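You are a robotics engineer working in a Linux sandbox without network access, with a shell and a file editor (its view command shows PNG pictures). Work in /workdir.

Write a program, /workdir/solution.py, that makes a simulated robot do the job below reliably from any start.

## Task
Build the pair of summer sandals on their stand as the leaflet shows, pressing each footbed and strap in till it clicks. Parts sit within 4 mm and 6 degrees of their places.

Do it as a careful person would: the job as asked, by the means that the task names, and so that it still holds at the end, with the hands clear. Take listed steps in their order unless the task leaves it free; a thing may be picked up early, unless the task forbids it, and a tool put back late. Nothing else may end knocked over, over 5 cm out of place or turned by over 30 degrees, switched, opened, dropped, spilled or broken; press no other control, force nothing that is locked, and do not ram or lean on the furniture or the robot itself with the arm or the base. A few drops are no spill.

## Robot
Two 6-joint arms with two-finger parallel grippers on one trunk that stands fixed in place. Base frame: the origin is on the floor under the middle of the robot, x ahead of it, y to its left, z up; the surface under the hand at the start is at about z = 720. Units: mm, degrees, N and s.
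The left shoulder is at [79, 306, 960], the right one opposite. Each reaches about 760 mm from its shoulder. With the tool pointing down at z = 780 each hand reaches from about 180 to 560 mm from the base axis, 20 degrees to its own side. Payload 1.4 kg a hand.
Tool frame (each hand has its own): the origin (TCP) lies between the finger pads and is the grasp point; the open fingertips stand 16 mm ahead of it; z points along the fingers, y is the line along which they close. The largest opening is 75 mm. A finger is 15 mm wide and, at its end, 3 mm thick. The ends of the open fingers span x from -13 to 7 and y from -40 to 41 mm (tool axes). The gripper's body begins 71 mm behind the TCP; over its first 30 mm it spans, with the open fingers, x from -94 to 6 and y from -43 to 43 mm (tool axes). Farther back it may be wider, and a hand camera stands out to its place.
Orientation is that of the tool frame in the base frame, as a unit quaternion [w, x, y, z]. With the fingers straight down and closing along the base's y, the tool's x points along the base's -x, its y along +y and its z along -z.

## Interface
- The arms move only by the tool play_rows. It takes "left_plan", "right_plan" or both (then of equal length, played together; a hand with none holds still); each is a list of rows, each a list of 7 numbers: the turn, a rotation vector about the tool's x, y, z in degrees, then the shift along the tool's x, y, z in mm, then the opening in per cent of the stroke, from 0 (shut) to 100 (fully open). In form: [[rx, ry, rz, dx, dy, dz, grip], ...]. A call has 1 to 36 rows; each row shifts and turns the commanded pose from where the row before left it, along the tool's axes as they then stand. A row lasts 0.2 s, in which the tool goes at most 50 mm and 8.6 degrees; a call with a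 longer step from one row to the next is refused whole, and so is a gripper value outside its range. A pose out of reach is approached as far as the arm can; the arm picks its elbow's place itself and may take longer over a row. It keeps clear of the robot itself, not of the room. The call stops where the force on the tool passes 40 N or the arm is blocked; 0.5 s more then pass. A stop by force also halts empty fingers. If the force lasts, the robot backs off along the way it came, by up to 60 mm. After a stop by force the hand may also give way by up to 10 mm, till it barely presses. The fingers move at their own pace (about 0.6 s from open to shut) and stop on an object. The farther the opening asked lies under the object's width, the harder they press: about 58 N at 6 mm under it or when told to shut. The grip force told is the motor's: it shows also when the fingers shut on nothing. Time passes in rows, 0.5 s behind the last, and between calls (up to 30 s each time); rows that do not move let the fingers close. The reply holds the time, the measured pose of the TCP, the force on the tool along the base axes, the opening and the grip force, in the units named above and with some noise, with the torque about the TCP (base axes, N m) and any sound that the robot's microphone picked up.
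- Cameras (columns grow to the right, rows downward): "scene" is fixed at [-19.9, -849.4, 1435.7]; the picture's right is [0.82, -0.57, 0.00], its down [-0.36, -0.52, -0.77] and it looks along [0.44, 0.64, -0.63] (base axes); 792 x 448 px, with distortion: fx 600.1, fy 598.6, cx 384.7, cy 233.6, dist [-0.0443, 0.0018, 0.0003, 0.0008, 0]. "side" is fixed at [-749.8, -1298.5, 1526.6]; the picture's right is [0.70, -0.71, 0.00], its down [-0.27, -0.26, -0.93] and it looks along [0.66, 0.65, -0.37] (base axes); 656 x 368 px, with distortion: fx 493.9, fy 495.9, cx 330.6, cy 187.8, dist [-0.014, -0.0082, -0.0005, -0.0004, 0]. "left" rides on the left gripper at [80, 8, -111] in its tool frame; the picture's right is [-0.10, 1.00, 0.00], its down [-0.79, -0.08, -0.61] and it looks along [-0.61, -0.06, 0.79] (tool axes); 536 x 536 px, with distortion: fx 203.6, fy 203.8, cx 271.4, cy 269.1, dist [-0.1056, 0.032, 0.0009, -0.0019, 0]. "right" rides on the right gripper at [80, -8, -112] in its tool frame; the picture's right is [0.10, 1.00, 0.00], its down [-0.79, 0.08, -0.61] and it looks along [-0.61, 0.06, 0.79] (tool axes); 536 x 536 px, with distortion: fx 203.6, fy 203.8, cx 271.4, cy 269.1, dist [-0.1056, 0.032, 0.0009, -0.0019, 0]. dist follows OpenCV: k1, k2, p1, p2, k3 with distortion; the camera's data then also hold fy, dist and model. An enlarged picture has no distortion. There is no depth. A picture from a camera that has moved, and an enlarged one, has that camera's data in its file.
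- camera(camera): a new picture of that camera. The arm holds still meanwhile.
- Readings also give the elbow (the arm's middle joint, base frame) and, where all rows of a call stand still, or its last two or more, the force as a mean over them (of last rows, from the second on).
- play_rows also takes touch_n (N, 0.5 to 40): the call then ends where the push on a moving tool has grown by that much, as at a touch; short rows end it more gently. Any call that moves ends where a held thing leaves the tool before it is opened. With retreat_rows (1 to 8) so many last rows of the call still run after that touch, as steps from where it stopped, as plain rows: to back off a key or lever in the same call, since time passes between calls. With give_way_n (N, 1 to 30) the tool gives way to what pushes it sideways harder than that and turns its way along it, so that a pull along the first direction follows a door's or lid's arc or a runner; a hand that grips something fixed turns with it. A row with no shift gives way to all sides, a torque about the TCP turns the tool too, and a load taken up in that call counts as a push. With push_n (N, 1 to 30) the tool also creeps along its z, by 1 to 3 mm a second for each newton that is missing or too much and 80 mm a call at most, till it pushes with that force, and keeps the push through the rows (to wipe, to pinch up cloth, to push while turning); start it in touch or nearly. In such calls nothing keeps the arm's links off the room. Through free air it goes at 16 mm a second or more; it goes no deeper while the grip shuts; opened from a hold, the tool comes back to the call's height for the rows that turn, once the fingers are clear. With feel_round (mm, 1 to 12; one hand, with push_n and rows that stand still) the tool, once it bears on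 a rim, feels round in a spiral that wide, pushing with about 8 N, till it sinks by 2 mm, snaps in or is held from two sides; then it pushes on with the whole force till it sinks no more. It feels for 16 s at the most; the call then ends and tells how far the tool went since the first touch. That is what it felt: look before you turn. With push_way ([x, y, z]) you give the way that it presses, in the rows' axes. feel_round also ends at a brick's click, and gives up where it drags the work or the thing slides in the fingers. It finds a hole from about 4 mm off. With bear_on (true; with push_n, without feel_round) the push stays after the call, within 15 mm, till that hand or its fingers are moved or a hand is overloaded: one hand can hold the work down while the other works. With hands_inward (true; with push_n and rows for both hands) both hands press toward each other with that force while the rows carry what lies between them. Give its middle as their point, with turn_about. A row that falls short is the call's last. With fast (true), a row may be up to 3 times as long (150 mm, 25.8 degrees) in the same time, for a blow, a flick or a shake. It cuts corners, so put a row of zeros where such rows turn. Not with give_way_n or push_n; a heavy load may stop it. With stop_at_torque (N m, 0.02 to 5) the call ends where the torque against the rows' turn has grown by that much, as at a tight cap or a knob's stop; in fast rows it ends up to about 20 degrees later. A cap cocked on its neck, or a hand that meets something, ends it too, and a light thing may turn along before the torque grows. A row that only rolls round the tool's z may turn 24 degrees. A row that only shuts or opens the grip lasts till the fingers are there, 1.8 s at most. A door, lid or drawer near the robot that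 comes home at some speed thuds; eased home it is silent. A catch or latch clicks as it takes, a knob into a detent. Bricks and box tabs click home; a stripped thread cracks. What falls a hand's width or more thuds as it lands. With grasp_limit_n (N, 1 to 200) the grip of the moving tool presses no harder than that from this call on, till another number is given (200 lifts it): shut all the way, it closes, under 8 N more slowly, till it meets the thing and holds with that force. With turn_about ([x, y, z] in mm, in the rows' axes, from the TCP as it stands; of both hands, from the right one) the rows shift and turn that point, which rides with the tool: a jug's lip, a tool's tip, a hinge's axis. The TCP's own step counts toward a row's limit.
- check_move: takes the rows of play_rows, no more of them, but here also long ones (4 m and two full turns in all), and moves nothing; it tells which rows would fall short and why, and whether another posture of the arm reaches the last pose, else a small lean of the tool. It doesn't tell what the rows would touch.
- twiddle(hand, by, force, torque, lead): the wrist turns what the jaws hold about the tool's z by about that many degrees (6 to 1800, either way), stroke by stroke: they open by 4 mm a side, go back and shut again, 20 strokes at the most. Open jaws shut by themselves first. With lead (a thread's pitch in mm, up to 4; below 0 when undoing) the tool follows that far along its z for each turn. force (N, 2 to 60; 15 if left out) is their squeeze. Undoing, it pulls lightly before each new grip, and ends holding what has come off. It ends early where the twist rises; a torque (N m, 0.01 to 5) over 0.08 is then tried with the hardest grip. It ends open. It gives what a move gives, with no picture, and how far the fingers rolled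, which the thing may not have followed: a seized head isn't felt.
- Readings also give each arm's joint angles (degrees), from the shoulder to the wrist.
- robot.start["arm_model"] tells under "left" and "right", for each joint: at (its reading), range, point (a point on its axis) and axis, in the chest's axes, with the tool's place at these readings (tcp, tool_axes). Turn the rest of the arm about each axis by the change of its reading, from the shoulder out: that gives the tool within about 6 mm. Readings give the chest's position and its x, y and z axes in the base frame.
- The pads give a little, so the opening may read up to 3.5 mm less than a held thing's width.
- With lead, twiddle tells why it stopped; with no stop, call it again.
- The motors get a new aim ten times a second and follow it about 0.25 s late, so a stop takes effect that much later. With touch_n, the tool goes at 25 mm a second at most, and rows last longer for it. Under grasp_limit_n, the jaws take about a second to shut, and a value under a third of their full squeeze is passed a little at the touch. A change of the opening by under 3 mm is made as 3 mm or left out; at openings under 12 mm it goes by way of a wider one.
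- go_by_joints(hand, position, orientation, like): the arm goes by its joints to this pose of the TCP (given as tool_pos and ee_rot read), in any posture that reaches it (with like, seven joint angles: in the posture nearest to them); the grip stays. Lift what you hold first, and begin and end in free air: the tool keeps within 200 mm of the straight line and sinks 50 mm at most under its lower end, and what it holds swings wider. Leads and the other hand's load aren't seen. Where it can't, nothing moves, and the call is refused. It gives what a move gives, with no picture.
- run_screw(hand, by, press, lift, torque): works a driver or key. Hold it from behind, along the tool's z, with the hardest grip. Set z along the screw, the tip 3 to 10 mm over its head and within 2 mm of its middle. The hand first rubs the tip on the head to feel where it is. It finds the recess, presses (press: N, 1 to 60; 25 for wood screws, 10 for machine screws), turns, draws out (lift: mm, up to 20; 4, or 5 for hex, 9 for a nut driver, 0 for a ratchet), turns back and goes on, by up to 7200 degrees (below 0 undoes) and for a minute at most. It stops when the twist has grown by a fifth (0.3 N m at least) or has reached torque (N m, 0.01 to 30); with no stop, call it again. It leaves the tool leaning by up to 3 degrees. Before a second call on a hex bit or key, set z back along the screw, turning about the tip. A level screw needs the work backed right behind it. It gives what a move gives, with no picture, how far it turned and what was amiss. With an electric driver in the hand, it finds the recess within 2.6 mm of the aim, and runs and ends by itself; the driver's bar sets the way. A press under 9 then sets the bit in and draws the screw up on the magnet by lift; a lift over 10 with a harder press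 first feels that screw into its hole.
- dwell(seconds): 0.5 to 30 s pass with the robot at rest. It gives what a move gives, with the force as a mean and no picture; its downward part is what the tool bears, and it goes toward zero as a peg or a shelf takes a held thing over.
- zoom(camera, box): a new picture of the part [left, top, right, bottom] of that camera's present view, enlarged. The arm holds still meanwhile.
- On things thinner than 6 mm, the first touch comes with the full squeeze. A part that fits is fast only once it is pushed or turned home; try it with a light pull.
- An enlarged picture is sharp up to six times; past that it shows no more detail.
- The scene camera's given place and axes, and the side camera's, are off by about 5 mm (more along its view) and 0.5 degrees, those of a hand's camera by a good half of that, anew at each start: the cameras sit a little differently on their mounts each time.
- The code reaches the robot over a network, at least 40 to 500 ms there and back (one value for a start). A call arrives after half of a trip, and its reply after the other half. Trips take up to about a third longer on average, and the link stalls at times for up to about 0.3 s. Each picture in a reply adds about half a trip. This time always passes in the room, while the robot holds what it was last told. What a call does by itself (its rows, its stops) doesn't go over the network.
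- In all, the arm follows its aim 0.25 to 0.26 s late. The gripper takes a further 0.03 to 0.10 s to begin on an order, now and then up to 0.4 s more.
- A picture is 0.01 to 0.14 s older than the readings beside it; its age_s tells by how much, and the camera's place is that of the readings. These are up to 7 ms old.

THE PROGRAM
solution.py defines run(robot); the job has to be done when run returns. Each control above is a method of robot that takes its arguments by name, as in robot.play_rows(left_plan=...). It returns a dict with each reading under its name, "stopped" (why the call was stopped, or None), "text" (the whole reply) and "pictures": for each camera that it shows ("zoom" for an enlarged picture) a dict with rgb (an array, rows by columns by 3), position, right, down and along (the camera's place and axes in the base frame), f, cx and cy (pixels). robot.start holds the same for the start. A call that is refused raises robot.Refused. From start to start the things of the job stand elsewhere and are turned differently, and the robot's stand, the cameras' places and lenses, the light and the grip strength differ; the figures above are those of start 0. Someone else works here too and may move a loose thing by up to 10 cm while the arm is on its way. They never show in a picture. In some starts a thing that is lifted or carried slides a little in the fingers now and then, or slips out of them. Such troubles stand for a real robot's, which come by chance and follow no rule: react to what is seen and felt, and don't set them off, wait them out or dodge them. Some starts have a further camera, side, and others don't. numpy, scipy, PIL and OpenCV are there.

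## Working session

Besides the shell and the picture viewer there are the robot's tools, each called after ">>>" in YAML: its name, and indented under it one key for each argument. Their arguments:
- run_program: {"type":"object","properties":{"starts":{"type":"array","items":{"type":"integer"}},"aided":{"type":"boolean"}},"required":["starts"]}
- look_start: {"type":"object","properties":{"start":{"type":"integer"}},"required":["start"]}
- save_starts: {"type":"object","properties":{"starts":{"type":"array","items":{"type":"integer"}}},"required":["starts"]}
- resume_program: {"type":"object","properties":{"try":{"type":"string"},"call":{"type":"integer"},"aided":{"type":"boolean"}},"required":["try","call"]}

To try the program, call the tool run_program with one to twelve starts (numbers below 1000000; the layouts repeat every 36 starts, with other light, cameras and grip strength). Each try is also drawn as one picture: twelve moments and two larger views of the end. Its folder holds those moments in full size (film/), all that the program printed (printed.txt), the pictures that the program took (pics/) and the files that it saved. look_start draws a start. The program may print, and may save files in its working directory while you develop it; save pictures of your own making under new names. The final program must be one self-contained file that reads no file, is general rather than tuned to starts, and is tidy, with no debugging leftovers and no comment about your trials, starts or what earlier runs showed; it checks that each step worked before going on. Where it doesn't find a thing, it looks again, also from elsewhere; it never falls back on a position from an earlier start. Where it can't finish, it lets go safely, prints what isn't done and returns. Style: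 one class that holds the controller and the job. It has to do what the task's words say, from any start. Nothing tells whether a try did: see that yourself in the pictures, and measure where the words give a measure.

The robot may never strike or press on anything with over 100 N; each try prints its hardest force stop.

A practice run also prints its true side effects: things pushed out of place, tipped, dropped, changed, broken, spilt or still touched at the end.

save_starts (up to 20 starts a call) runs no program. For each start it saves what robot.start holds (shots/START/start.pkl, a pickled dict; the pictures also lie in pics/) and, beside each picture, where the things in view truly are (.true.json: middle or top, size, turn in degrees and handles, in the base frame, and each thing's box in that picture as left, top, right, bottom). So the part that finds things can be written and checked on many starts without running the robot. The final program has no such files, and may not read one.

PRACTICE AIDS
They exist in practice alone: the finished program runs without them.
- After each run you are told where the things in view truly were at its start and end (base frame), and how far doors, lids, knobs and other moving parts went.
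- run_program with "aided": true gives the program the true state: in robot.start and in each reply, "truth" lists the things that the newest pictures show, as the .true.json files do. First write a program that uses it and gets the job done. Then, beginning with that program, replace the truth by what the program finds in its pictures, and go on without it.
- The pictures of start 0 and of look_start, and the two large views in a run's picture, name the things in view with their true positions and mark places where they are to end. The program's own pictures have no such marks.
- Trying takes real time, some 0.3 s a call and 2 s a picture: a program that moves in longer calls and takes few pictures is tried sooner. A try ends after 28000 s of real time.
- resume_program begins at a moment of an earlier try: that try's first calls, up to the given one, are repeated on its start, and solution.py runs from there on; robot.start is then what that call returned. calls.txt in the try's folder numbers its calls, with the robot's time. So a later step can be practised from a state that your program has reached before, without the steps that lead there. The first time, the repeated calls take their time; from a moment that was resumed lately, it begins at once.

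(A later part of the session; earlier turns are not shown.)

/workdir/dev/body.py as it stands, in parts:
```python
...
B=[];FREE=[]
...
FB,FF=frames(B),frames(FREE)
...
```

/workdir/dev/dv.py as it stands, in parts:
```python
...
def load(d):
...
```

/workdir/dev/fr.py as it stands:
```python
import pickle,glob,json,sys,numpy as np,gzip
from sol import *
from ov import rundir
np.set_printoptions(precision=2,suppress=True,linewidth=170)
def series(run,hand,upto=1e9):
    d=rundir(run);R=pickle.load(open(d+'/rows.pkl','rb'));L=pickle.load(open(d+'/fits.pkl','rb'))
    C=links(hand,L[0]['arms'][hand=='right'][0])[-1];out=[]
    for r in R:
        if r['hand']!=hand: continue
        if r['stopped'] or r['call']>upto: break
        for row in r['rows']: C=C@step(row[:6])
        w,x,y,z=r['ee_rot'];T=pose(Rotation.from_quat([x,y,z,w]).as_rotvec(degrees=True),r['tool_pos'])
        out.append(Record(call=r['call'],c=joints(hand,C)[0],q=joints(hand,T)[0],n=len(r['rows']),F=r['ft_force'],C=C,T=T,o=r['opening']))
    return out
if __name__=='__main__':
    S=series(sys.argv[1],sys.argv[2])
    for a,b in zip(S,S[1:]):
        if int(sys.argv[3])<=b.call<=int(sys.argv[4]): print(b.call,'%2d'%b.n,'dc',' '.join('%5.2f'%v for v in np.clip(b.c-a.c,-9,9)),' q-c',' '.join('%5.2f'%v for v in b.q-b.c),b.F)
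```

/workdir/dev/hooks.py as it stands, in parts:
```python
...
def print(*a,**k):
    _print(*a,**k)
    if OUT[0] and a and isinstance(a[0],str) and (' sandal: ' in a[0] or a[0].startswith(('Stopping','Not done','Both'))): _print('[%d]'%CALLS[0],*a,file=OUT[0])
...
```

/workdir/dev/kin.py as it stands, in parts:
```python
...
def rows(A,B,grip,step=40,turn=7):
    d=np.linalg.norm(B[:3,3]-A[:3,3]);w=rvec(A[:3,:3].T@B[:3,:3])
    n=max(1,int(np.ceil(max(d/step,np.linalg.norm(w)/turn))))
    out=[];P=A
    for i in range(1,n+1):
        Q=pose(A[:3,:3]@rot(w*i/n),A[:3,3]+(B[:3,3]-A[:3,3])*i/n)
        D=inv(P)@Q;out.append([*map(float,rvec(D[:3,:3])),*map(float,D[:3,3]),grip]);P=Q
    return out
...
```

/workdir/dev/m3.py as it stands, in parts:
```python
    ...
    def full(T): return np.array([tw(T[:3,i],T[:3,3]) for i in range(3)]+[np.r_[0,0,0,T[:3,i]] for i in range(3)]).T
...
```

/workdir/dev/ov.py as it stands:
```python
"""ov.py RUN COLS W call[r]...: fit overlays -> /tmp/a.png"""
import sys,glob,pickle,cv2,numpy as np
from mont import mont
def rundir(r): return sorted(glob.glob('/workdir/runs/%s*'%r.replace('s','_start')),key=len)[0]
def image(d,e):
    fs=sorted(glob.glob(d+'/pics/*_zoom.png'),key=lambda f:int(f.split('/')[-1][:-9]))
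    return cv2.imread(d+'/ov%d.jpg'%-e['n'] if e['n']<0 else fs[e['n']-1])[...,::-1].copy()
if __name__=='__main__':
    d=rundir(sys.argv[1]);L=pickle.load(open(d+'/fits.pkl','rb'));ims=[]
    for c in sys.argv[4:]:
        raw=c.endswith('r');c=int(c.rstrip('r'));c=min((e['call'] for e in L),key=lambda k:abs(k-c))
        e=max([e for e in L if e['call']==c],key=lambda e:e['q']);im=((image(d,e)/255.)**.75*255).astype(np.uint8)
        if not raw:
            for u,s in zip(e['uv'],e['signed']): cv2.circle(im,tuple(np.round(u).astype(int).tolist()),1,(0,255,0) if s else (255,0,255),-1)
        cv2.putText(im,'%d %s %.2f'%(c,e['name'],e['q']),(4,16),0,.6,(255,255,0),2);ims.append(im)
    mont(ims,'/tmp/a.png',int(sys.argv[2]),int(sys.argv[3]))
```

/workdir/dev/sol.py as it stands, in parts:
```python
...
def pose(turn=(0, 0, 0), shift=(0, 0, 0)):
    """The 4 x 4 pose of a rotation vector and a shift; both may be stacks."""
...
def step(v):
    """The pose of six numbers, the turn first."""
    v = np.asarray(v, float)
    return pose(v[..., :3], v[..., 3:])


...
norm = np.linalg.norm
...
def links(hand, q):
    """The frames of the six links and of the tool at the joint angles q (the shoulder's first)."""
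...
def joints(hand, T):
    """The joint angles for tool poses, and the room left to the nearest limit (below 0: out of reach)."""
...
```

View /tmp/a.png

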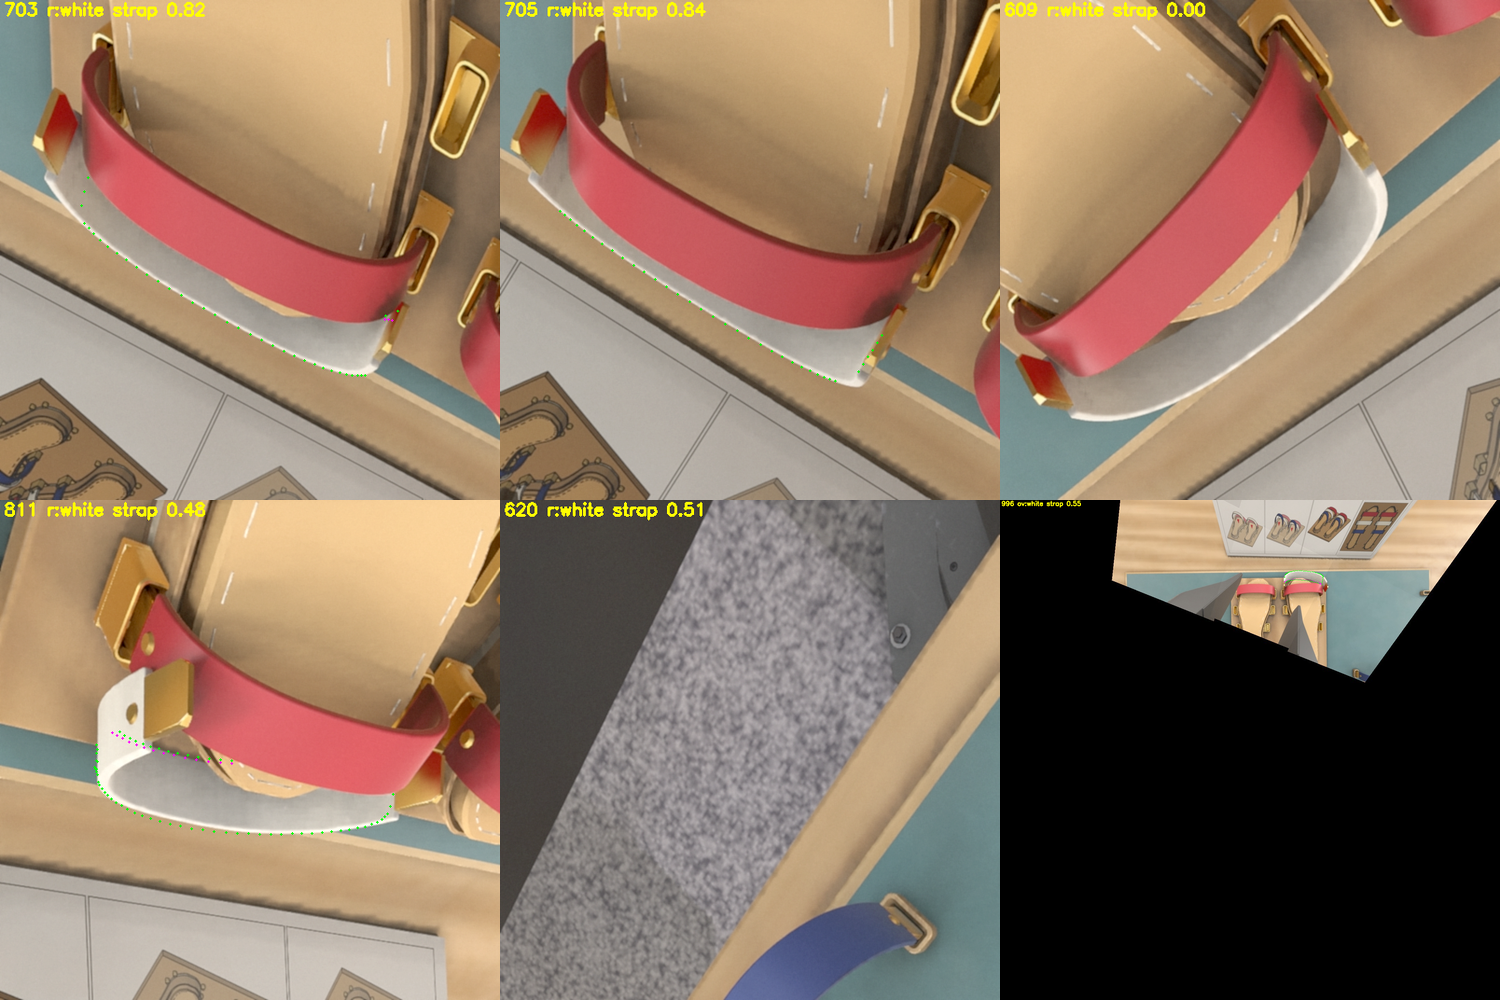

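```bash
cd /workdir && ls -la --time-style=full-iso runs/016_start7/ov10.jpg runs/016_start7/log.txt runs/016_start2/log.txt runs/016_start2/fits.pkl runs/016_start7/cp | awk '{print $5,$7,$9}' | head -9; ls -la --time-style=full-iso runs/015_start*/log.txt runs/015_start1/ov0.png| awk '{print $7,$9}' | cut -c1-8,19- | tr '\n' ' '; cd dev; cat > st.py <<'E'
from fr import *
# stiffness from presses: joint deflection vs torque of the read force
X=[]
for run,hand in(('016s7','left'),('016s2','left'),('016s2','right')):
    S=series(run,hand,500 if run=='016s2' else 1e9)
    for a,b in zip(S,S[1:]):
        if b.F[2]>7:
            F=links(hand,b.q+.01*np.eye(7,6,-1))[-1][:,:3,3];J=(F[1:]-F[0])/np.radians(.01)/1000
            if a.F[2]<3: base=a
            X.append(np.r_[J@b.F,(b.q-b.c)-(base.q-base.c)]);print(b.call,b.F,'moved',(b.T-base.T)[:3,3],'tau',J@b.F,'defl',X[-1][6:])
X=np.array(X);print('k',[(X[:,j]@X[:,j])/(np.radians(X[:,6+j])@X[:,j]) for j in range(6)])
E
python3 st.py | cut -c1-170 | tail -16
```

```text
3361701 23:48:11.411137837 runs/016_start2/fits.pkl
83990 23:48:11.351959014 runs/016_start2/log.txt
48576 23:32:02.071096952 runs/016_start7/log.txt
133707 23:01:33.868225279 runs/016_start7/ov10.jpg
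  
  
  
4096 23:30:04.963092012 .
4096 23:32:41.615098620 ..
22:24:47 runs/015_start1/log.txt 22:21:42 runs/015_start1/ov0.png 22:24:58 runs/015_start11/log.txt 22:24:22 runs/015_start16/log.txt 22:25:31 runs/015_start21/log.txt 22:25:12 runs/015_start22/log.txt 22:24:50 runs/015_start25/log.txt 22:24:25 runs/015_start28/log.txt 22:23:58 runs/015_start30/log.txt 22:24:23 runs/015_start33/log.txt 22:24:09 runs/015_start4/log.txt 22:24:02 runs/015_start5/log.txt 22:25:57 runs/015_start8/log.txt 757 [0.3, 0.4, 7.5] moved [-0.9  0.3 -2.2] tau [-0.26 -3.86 -2.41 -0.58  0.11 -0.02] defl [ 0.05 -2.84 -1.67 -3.7   0.32 -0.3 ]
758 [0.2, -0.5, 12.9] moved [-2.   0.8 -4.6] tau [ 0.19 -6.66 -4.19 -1.04 -0.02  0.01] defl [ 0.01 -4.55 -2.66 -5.98  0.39 -0.16]
810 [0.2, 0.4, 9.9] moved [-0.1  1.4 -2. ] tau [-0.22 -4.67 -2.79 -0.34  0.06 -0.01] defl [-0.19 -2.48 -1.7  -1.71 -0.26  0.03]
811 [-0.8, -0.5, 13.6] moved [-1.1  1.2 -3.8] tau [ 0.4  -6.35 -3.69 -0.35 -0.15  0.04] defl [-0.07 -4.28 -2.17 -3.29 -0.2   0.04]
253 [-0.4, -1.1, 7.3] moved [-0.2 -1.2 -1.6] tau [-0.29 -2.3  -1.04  0.36 -0.18 -0.05] defl [ 0.06 -1.77 -0.87  1.12 -1.73  0.21]
254 [0.1, -0.6, 12.6] moved [-0.2 -1.7 -2.1] tau [-0.21 -4.16 -2.22  0.36 -0.47 -0.02] defl [ 0.03 -2.87 -1.52  1.93 -3.03  0.15]
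255 [-0.9, -0.4, 18.0] moved [-0.3 -2.  -3.4] tau [ 0.01 -5.79 -2.84  0.71 -0.79 -0.04] defl [ 0.02 -4.02 -1.88  2.33 -4.36  0.29]
318 [0.8, 0.5, 7.7] moved [-0.3 -1.3 -2.3] tau [-0.06 -3.23 -2.02 -0.18 -0.07  0.02] defl [-0.17 -1.81 -1.5   0.54 -0.88 -0.04]
319 [0.5, 0.1, 12.5] moved [-0.4 -1.6 -3.1] tau [-0.11 -5.06 -2.88 -0.04 -0.11  0.03] defl [-0.15 -3.19 -2.17  0.56 -1.18  0.06]
320 [0.2, -0.7, 18.4] moved [-0.7 -1.5 -4.6] tau [-0.28 -7.29 -3.9   0.17 -0.11  0.03] defl [-0.09 -4.6  -2.61  0.22 -1.53  0.21]
381 [-2.0, -0.2, 9.3] moved [-0.2 -1.2 -1.8] tau [ 0.45 -4.16 -1.99  0.12 -0.27  0.08] defl [-0.07 -2.2  -2.3  -1.06 -0.63  0.07]
382 [-0.1, -0.6, 13.7] moved [-0.8 -2.  -3.4] tau [-0.22 -6.45 -3.64 -0.37 -0.09  0.02] defl [ 0.02 -3.94 -2.92 -2.46 -0.74 -0.03]
383 [-0.3, -0.3, 16.8] moved [-0.9 -2.6 -5.1] tau [-0.04 -7.91 -4.46 -0.45 -0.19  0.05] defl [-0.05 -5.41 -4.03 -3.53 -1.25 -0.01]
436 [0.2, 0.7, 8.5] moved [-0.1 -0.4 -1.1] tau [ 0.26 -3.7  -2.12 -0.05 -0.18  0.05] defl [-0.   -2.39 -1.19  0.01 -0.33 -0.14]
437 [-1.0, -0.1, 13.2] moved [-0.2 -1.  -2.8] tau [ 0.11 -5.5  -2.76  0.33 -0.17  0.04] defl [-0.04 -3.71 -2.    0.03 -0.52 -0.12]
k [np.float64(-743.5191538592085), np.float64(85.09970957711542), np.float64(90.43989711047014), np.float64(10.789467564954148), np.float64(10.559840522629173), np.float6
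```

```bash
cd /workdir/dev && cat > fr2.py <<'E'
from fr import *
from scipy.optimize import minimize_scalar
def seq(run,hand,upto):
    d=rundir(run);R=pickle.load(open(d+'/rows.pkl','rb'));L=pickle.load(open(d+'/fits.pkl','rb'))
    C=links(hand,L[0]['arms'][hand=='right'][0])[-1];out=[]
    for r in R:
        if r['hand']!=hand: continue
        if r['stopped'] or r['call']>upto: break
        cs=[]
        for row in r['rows']: C=C@step(row[:6]);cs.append(C)
        w,x,y,z=r['ee_rot'];T=pose(Rotation.from_quat([x,y,z,w]).as_rotvec(degrees=True),r['tool_pos'])
        out.append((joints(hand,np.array(cs))[0],joints(hand,T)[0],norm(r['ft_force']),hand))
    return out
SS=[seq('016s7','left',1e9),seq('016s7','right',208),seq('016s2','left',503),seq('016s2','right',700)]
def errs(b,gain,show=False):
    E=[];Z=[]
    for S in SS:
        p=S[0][0][0].copy();bias=np.zeros(6)
        for cs,q,F,hand in S:
            for c in cs: p=np.clip(p,c-b,c+b)
            e=q-p-bias;big=np.abs(cs[-1]-cs[0]).max()>12
            if F<5:
                if not big: E.append(e);A,B=links(hand,np.array([q,q-e]))[-1];Z.append(A[:3,3]-B[:3,3])
                bias=bias+(1 if big else gain)*e
    return np.array(E),np.array(Z)
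b=np.zeros(6)
for j in range(6):
    t=[(np.abs(errs(np.full(6,x),.6)[0][:,j]).mean(),x) for x in np.arange(0,.7,.05)];b[j]=min(t)[1];print(j,round(t[0][0],3),np.round(min(t),3))
for bb in(0*b,b):
    for g in(.3,.5,.7,1): E,Z=errs(bb,g);print(bb,g,'rms xyz',np.sqrt((Z**2).mean(0)),'p90',np.percentile(np.abs(Z),90,axis=0))
E
python3 fr2.py
```

```text
0 0.081 [0.08 0.05]
1 0.238 [0.18 0.3 ]
2 0.294 [0.27 0.2 ]
3 0.307 [0.28 0.15]
4 0.135 [0.11 0.15]
5 0.131 [0.12 0.05]
[0. 0. 0. 0. 0. 0.] 0.3 rms xyz [1.28 0.89 2.64] p90 [1.82 1.34 4.57]
[0. 0. 0. 0. 0. 0.] 0.5 rms xyz [1.24 0.83 2.59] p90 [1.7  1.34 4.31]
[0. 0. 0. 0. 0. 0.] 0.7 rms xyz [1.24 0.82 2.57] p90 [1.67 1.28 4.1 ]
[0. 0. 0. 0. 0. 0.] 1 rms xyz [1.27 0.84 2.63] p90 [1.69 1.35 4.05]
[0.05 0.3  0.2  0.15 0.15 0.05] 0.3 rms xyz [1.13 0.85 1.7 ] p90 [1.73 1.37 2.71]
[0.05 0.3  0.2  0.15 0.15 0.05] 0.5 rms xyz [1.06 0.79 1.67] p90 [1.59 1.24 2.57]
[0.05 0.3  0.2  0.15 0.15 0.05] 0.7 rms xyz [1.04 0.78 1.71] p90 [1.52 1.23 2.62]
[0.05 0.3  0.2  0.15 0.15 0.05] 1 rms xyz [1.07 0.81 1.84] p90 [1.55 1.21 2.9 ]
```

```bash
cd /workdir/dev && cat > body4.py <<'E'
from body import *
def room(F,rg,zg=-65):
    g=[]
    for k,c,r in ((3,(0,0,0),52),(4,(0,0,10),34),(6,(85,0,-121),26),(6,(-44,0,-150),37),(6,(-44,0,zg),rg)):
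        x,y,z=(F[:,k]@np.r_[c,1])[:,:3].T
        g.append(np.minimum(norm(np.maximum([x-159,abs(y)-426,abs(z-825)-29],0),axis=0),norm(np.maximum([x-97,abs(abs(y)-300)-45,z-1010],0),axis=0))-r)
    return np.min(g,0)
for rg,zg in((70,-65),(80,-65),(88,-65),(80,-50),(85,-55)):
    b,f=room(FB,rg,zg),room(FF,rg,zg);print(rg,zg,np.percentile(b,[1,10,50,90,95,99]),(b>8).mean().round(3),(f<-10).mean().round(3))
b=room(FB,85,-55)
for i in np.nonzero(b>8)[0][:12]: print(B[i][1],FB[i,6,:3,3],round(b[i]))
E
python3 body4.py
```

```text
70 -65 [-19.9  -9.4   0.1  13.5  17.8  33.8] 0.213 0.01
80 -65 [-29.9 -13.3  -2.9   5.2  12.4  24.8] 0.079 0.022
88 -65 [-37.9 -20.3  -6.3   2.8   8.6  20. ] 0.053 0.043
80 -50 [-38.8 -14.4  -2.5   5.   10.1  18. ] 0.067 0.024
85 -55 [-41.2 -18.5  -4.8   2.7   8.1  17.9] 0.052 0.036
[  8.8 -18.3 142.   42.1  83.7  10.1] [244.8 245.3 883. ] 12
[-11.8 -11.7 144.   38.   99.3   8.1] [237.3 358.2 855. ] 20
[42.2 48.  92.8 80.6 66.8 41.1] [183.7  63.6 845. ] 10
[ 30.6 -35.7 144.9  42.  126.2  29.7] [264.7 272.9 938.5] 10
[  5.   34.5 119.5  81.8 119.3  35.2] [183.7 348.6 883.5] 15
[ 60.   30.  137.9  48.9 169.3  20.6] [277.5 244.5 890.1] 14
[ 16.7  30.8 126.8  68.7 122.    4.4] [196.5 348.1 865. ] 8
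[ 33.7 -20.4 142.   44.1 143.5  16.8] [273.7 309.  942.6] 12
[ 95.5   8.2 119.   71.2 151.4 -60.6] [ 201.5   54.6 1013.8] 61
[ 52.2   5.6 143.8  67.7 168.3  11.3] [259.3 305.8 975.7] 10
[-31.6 -29.5 142.3  75.5  55.5  68.8] [208.9 241.3 966.5] 9
[101.7   4.9 136.7  72.1 151.6  -5.9] [180.6 149.9 968.7] 24
```

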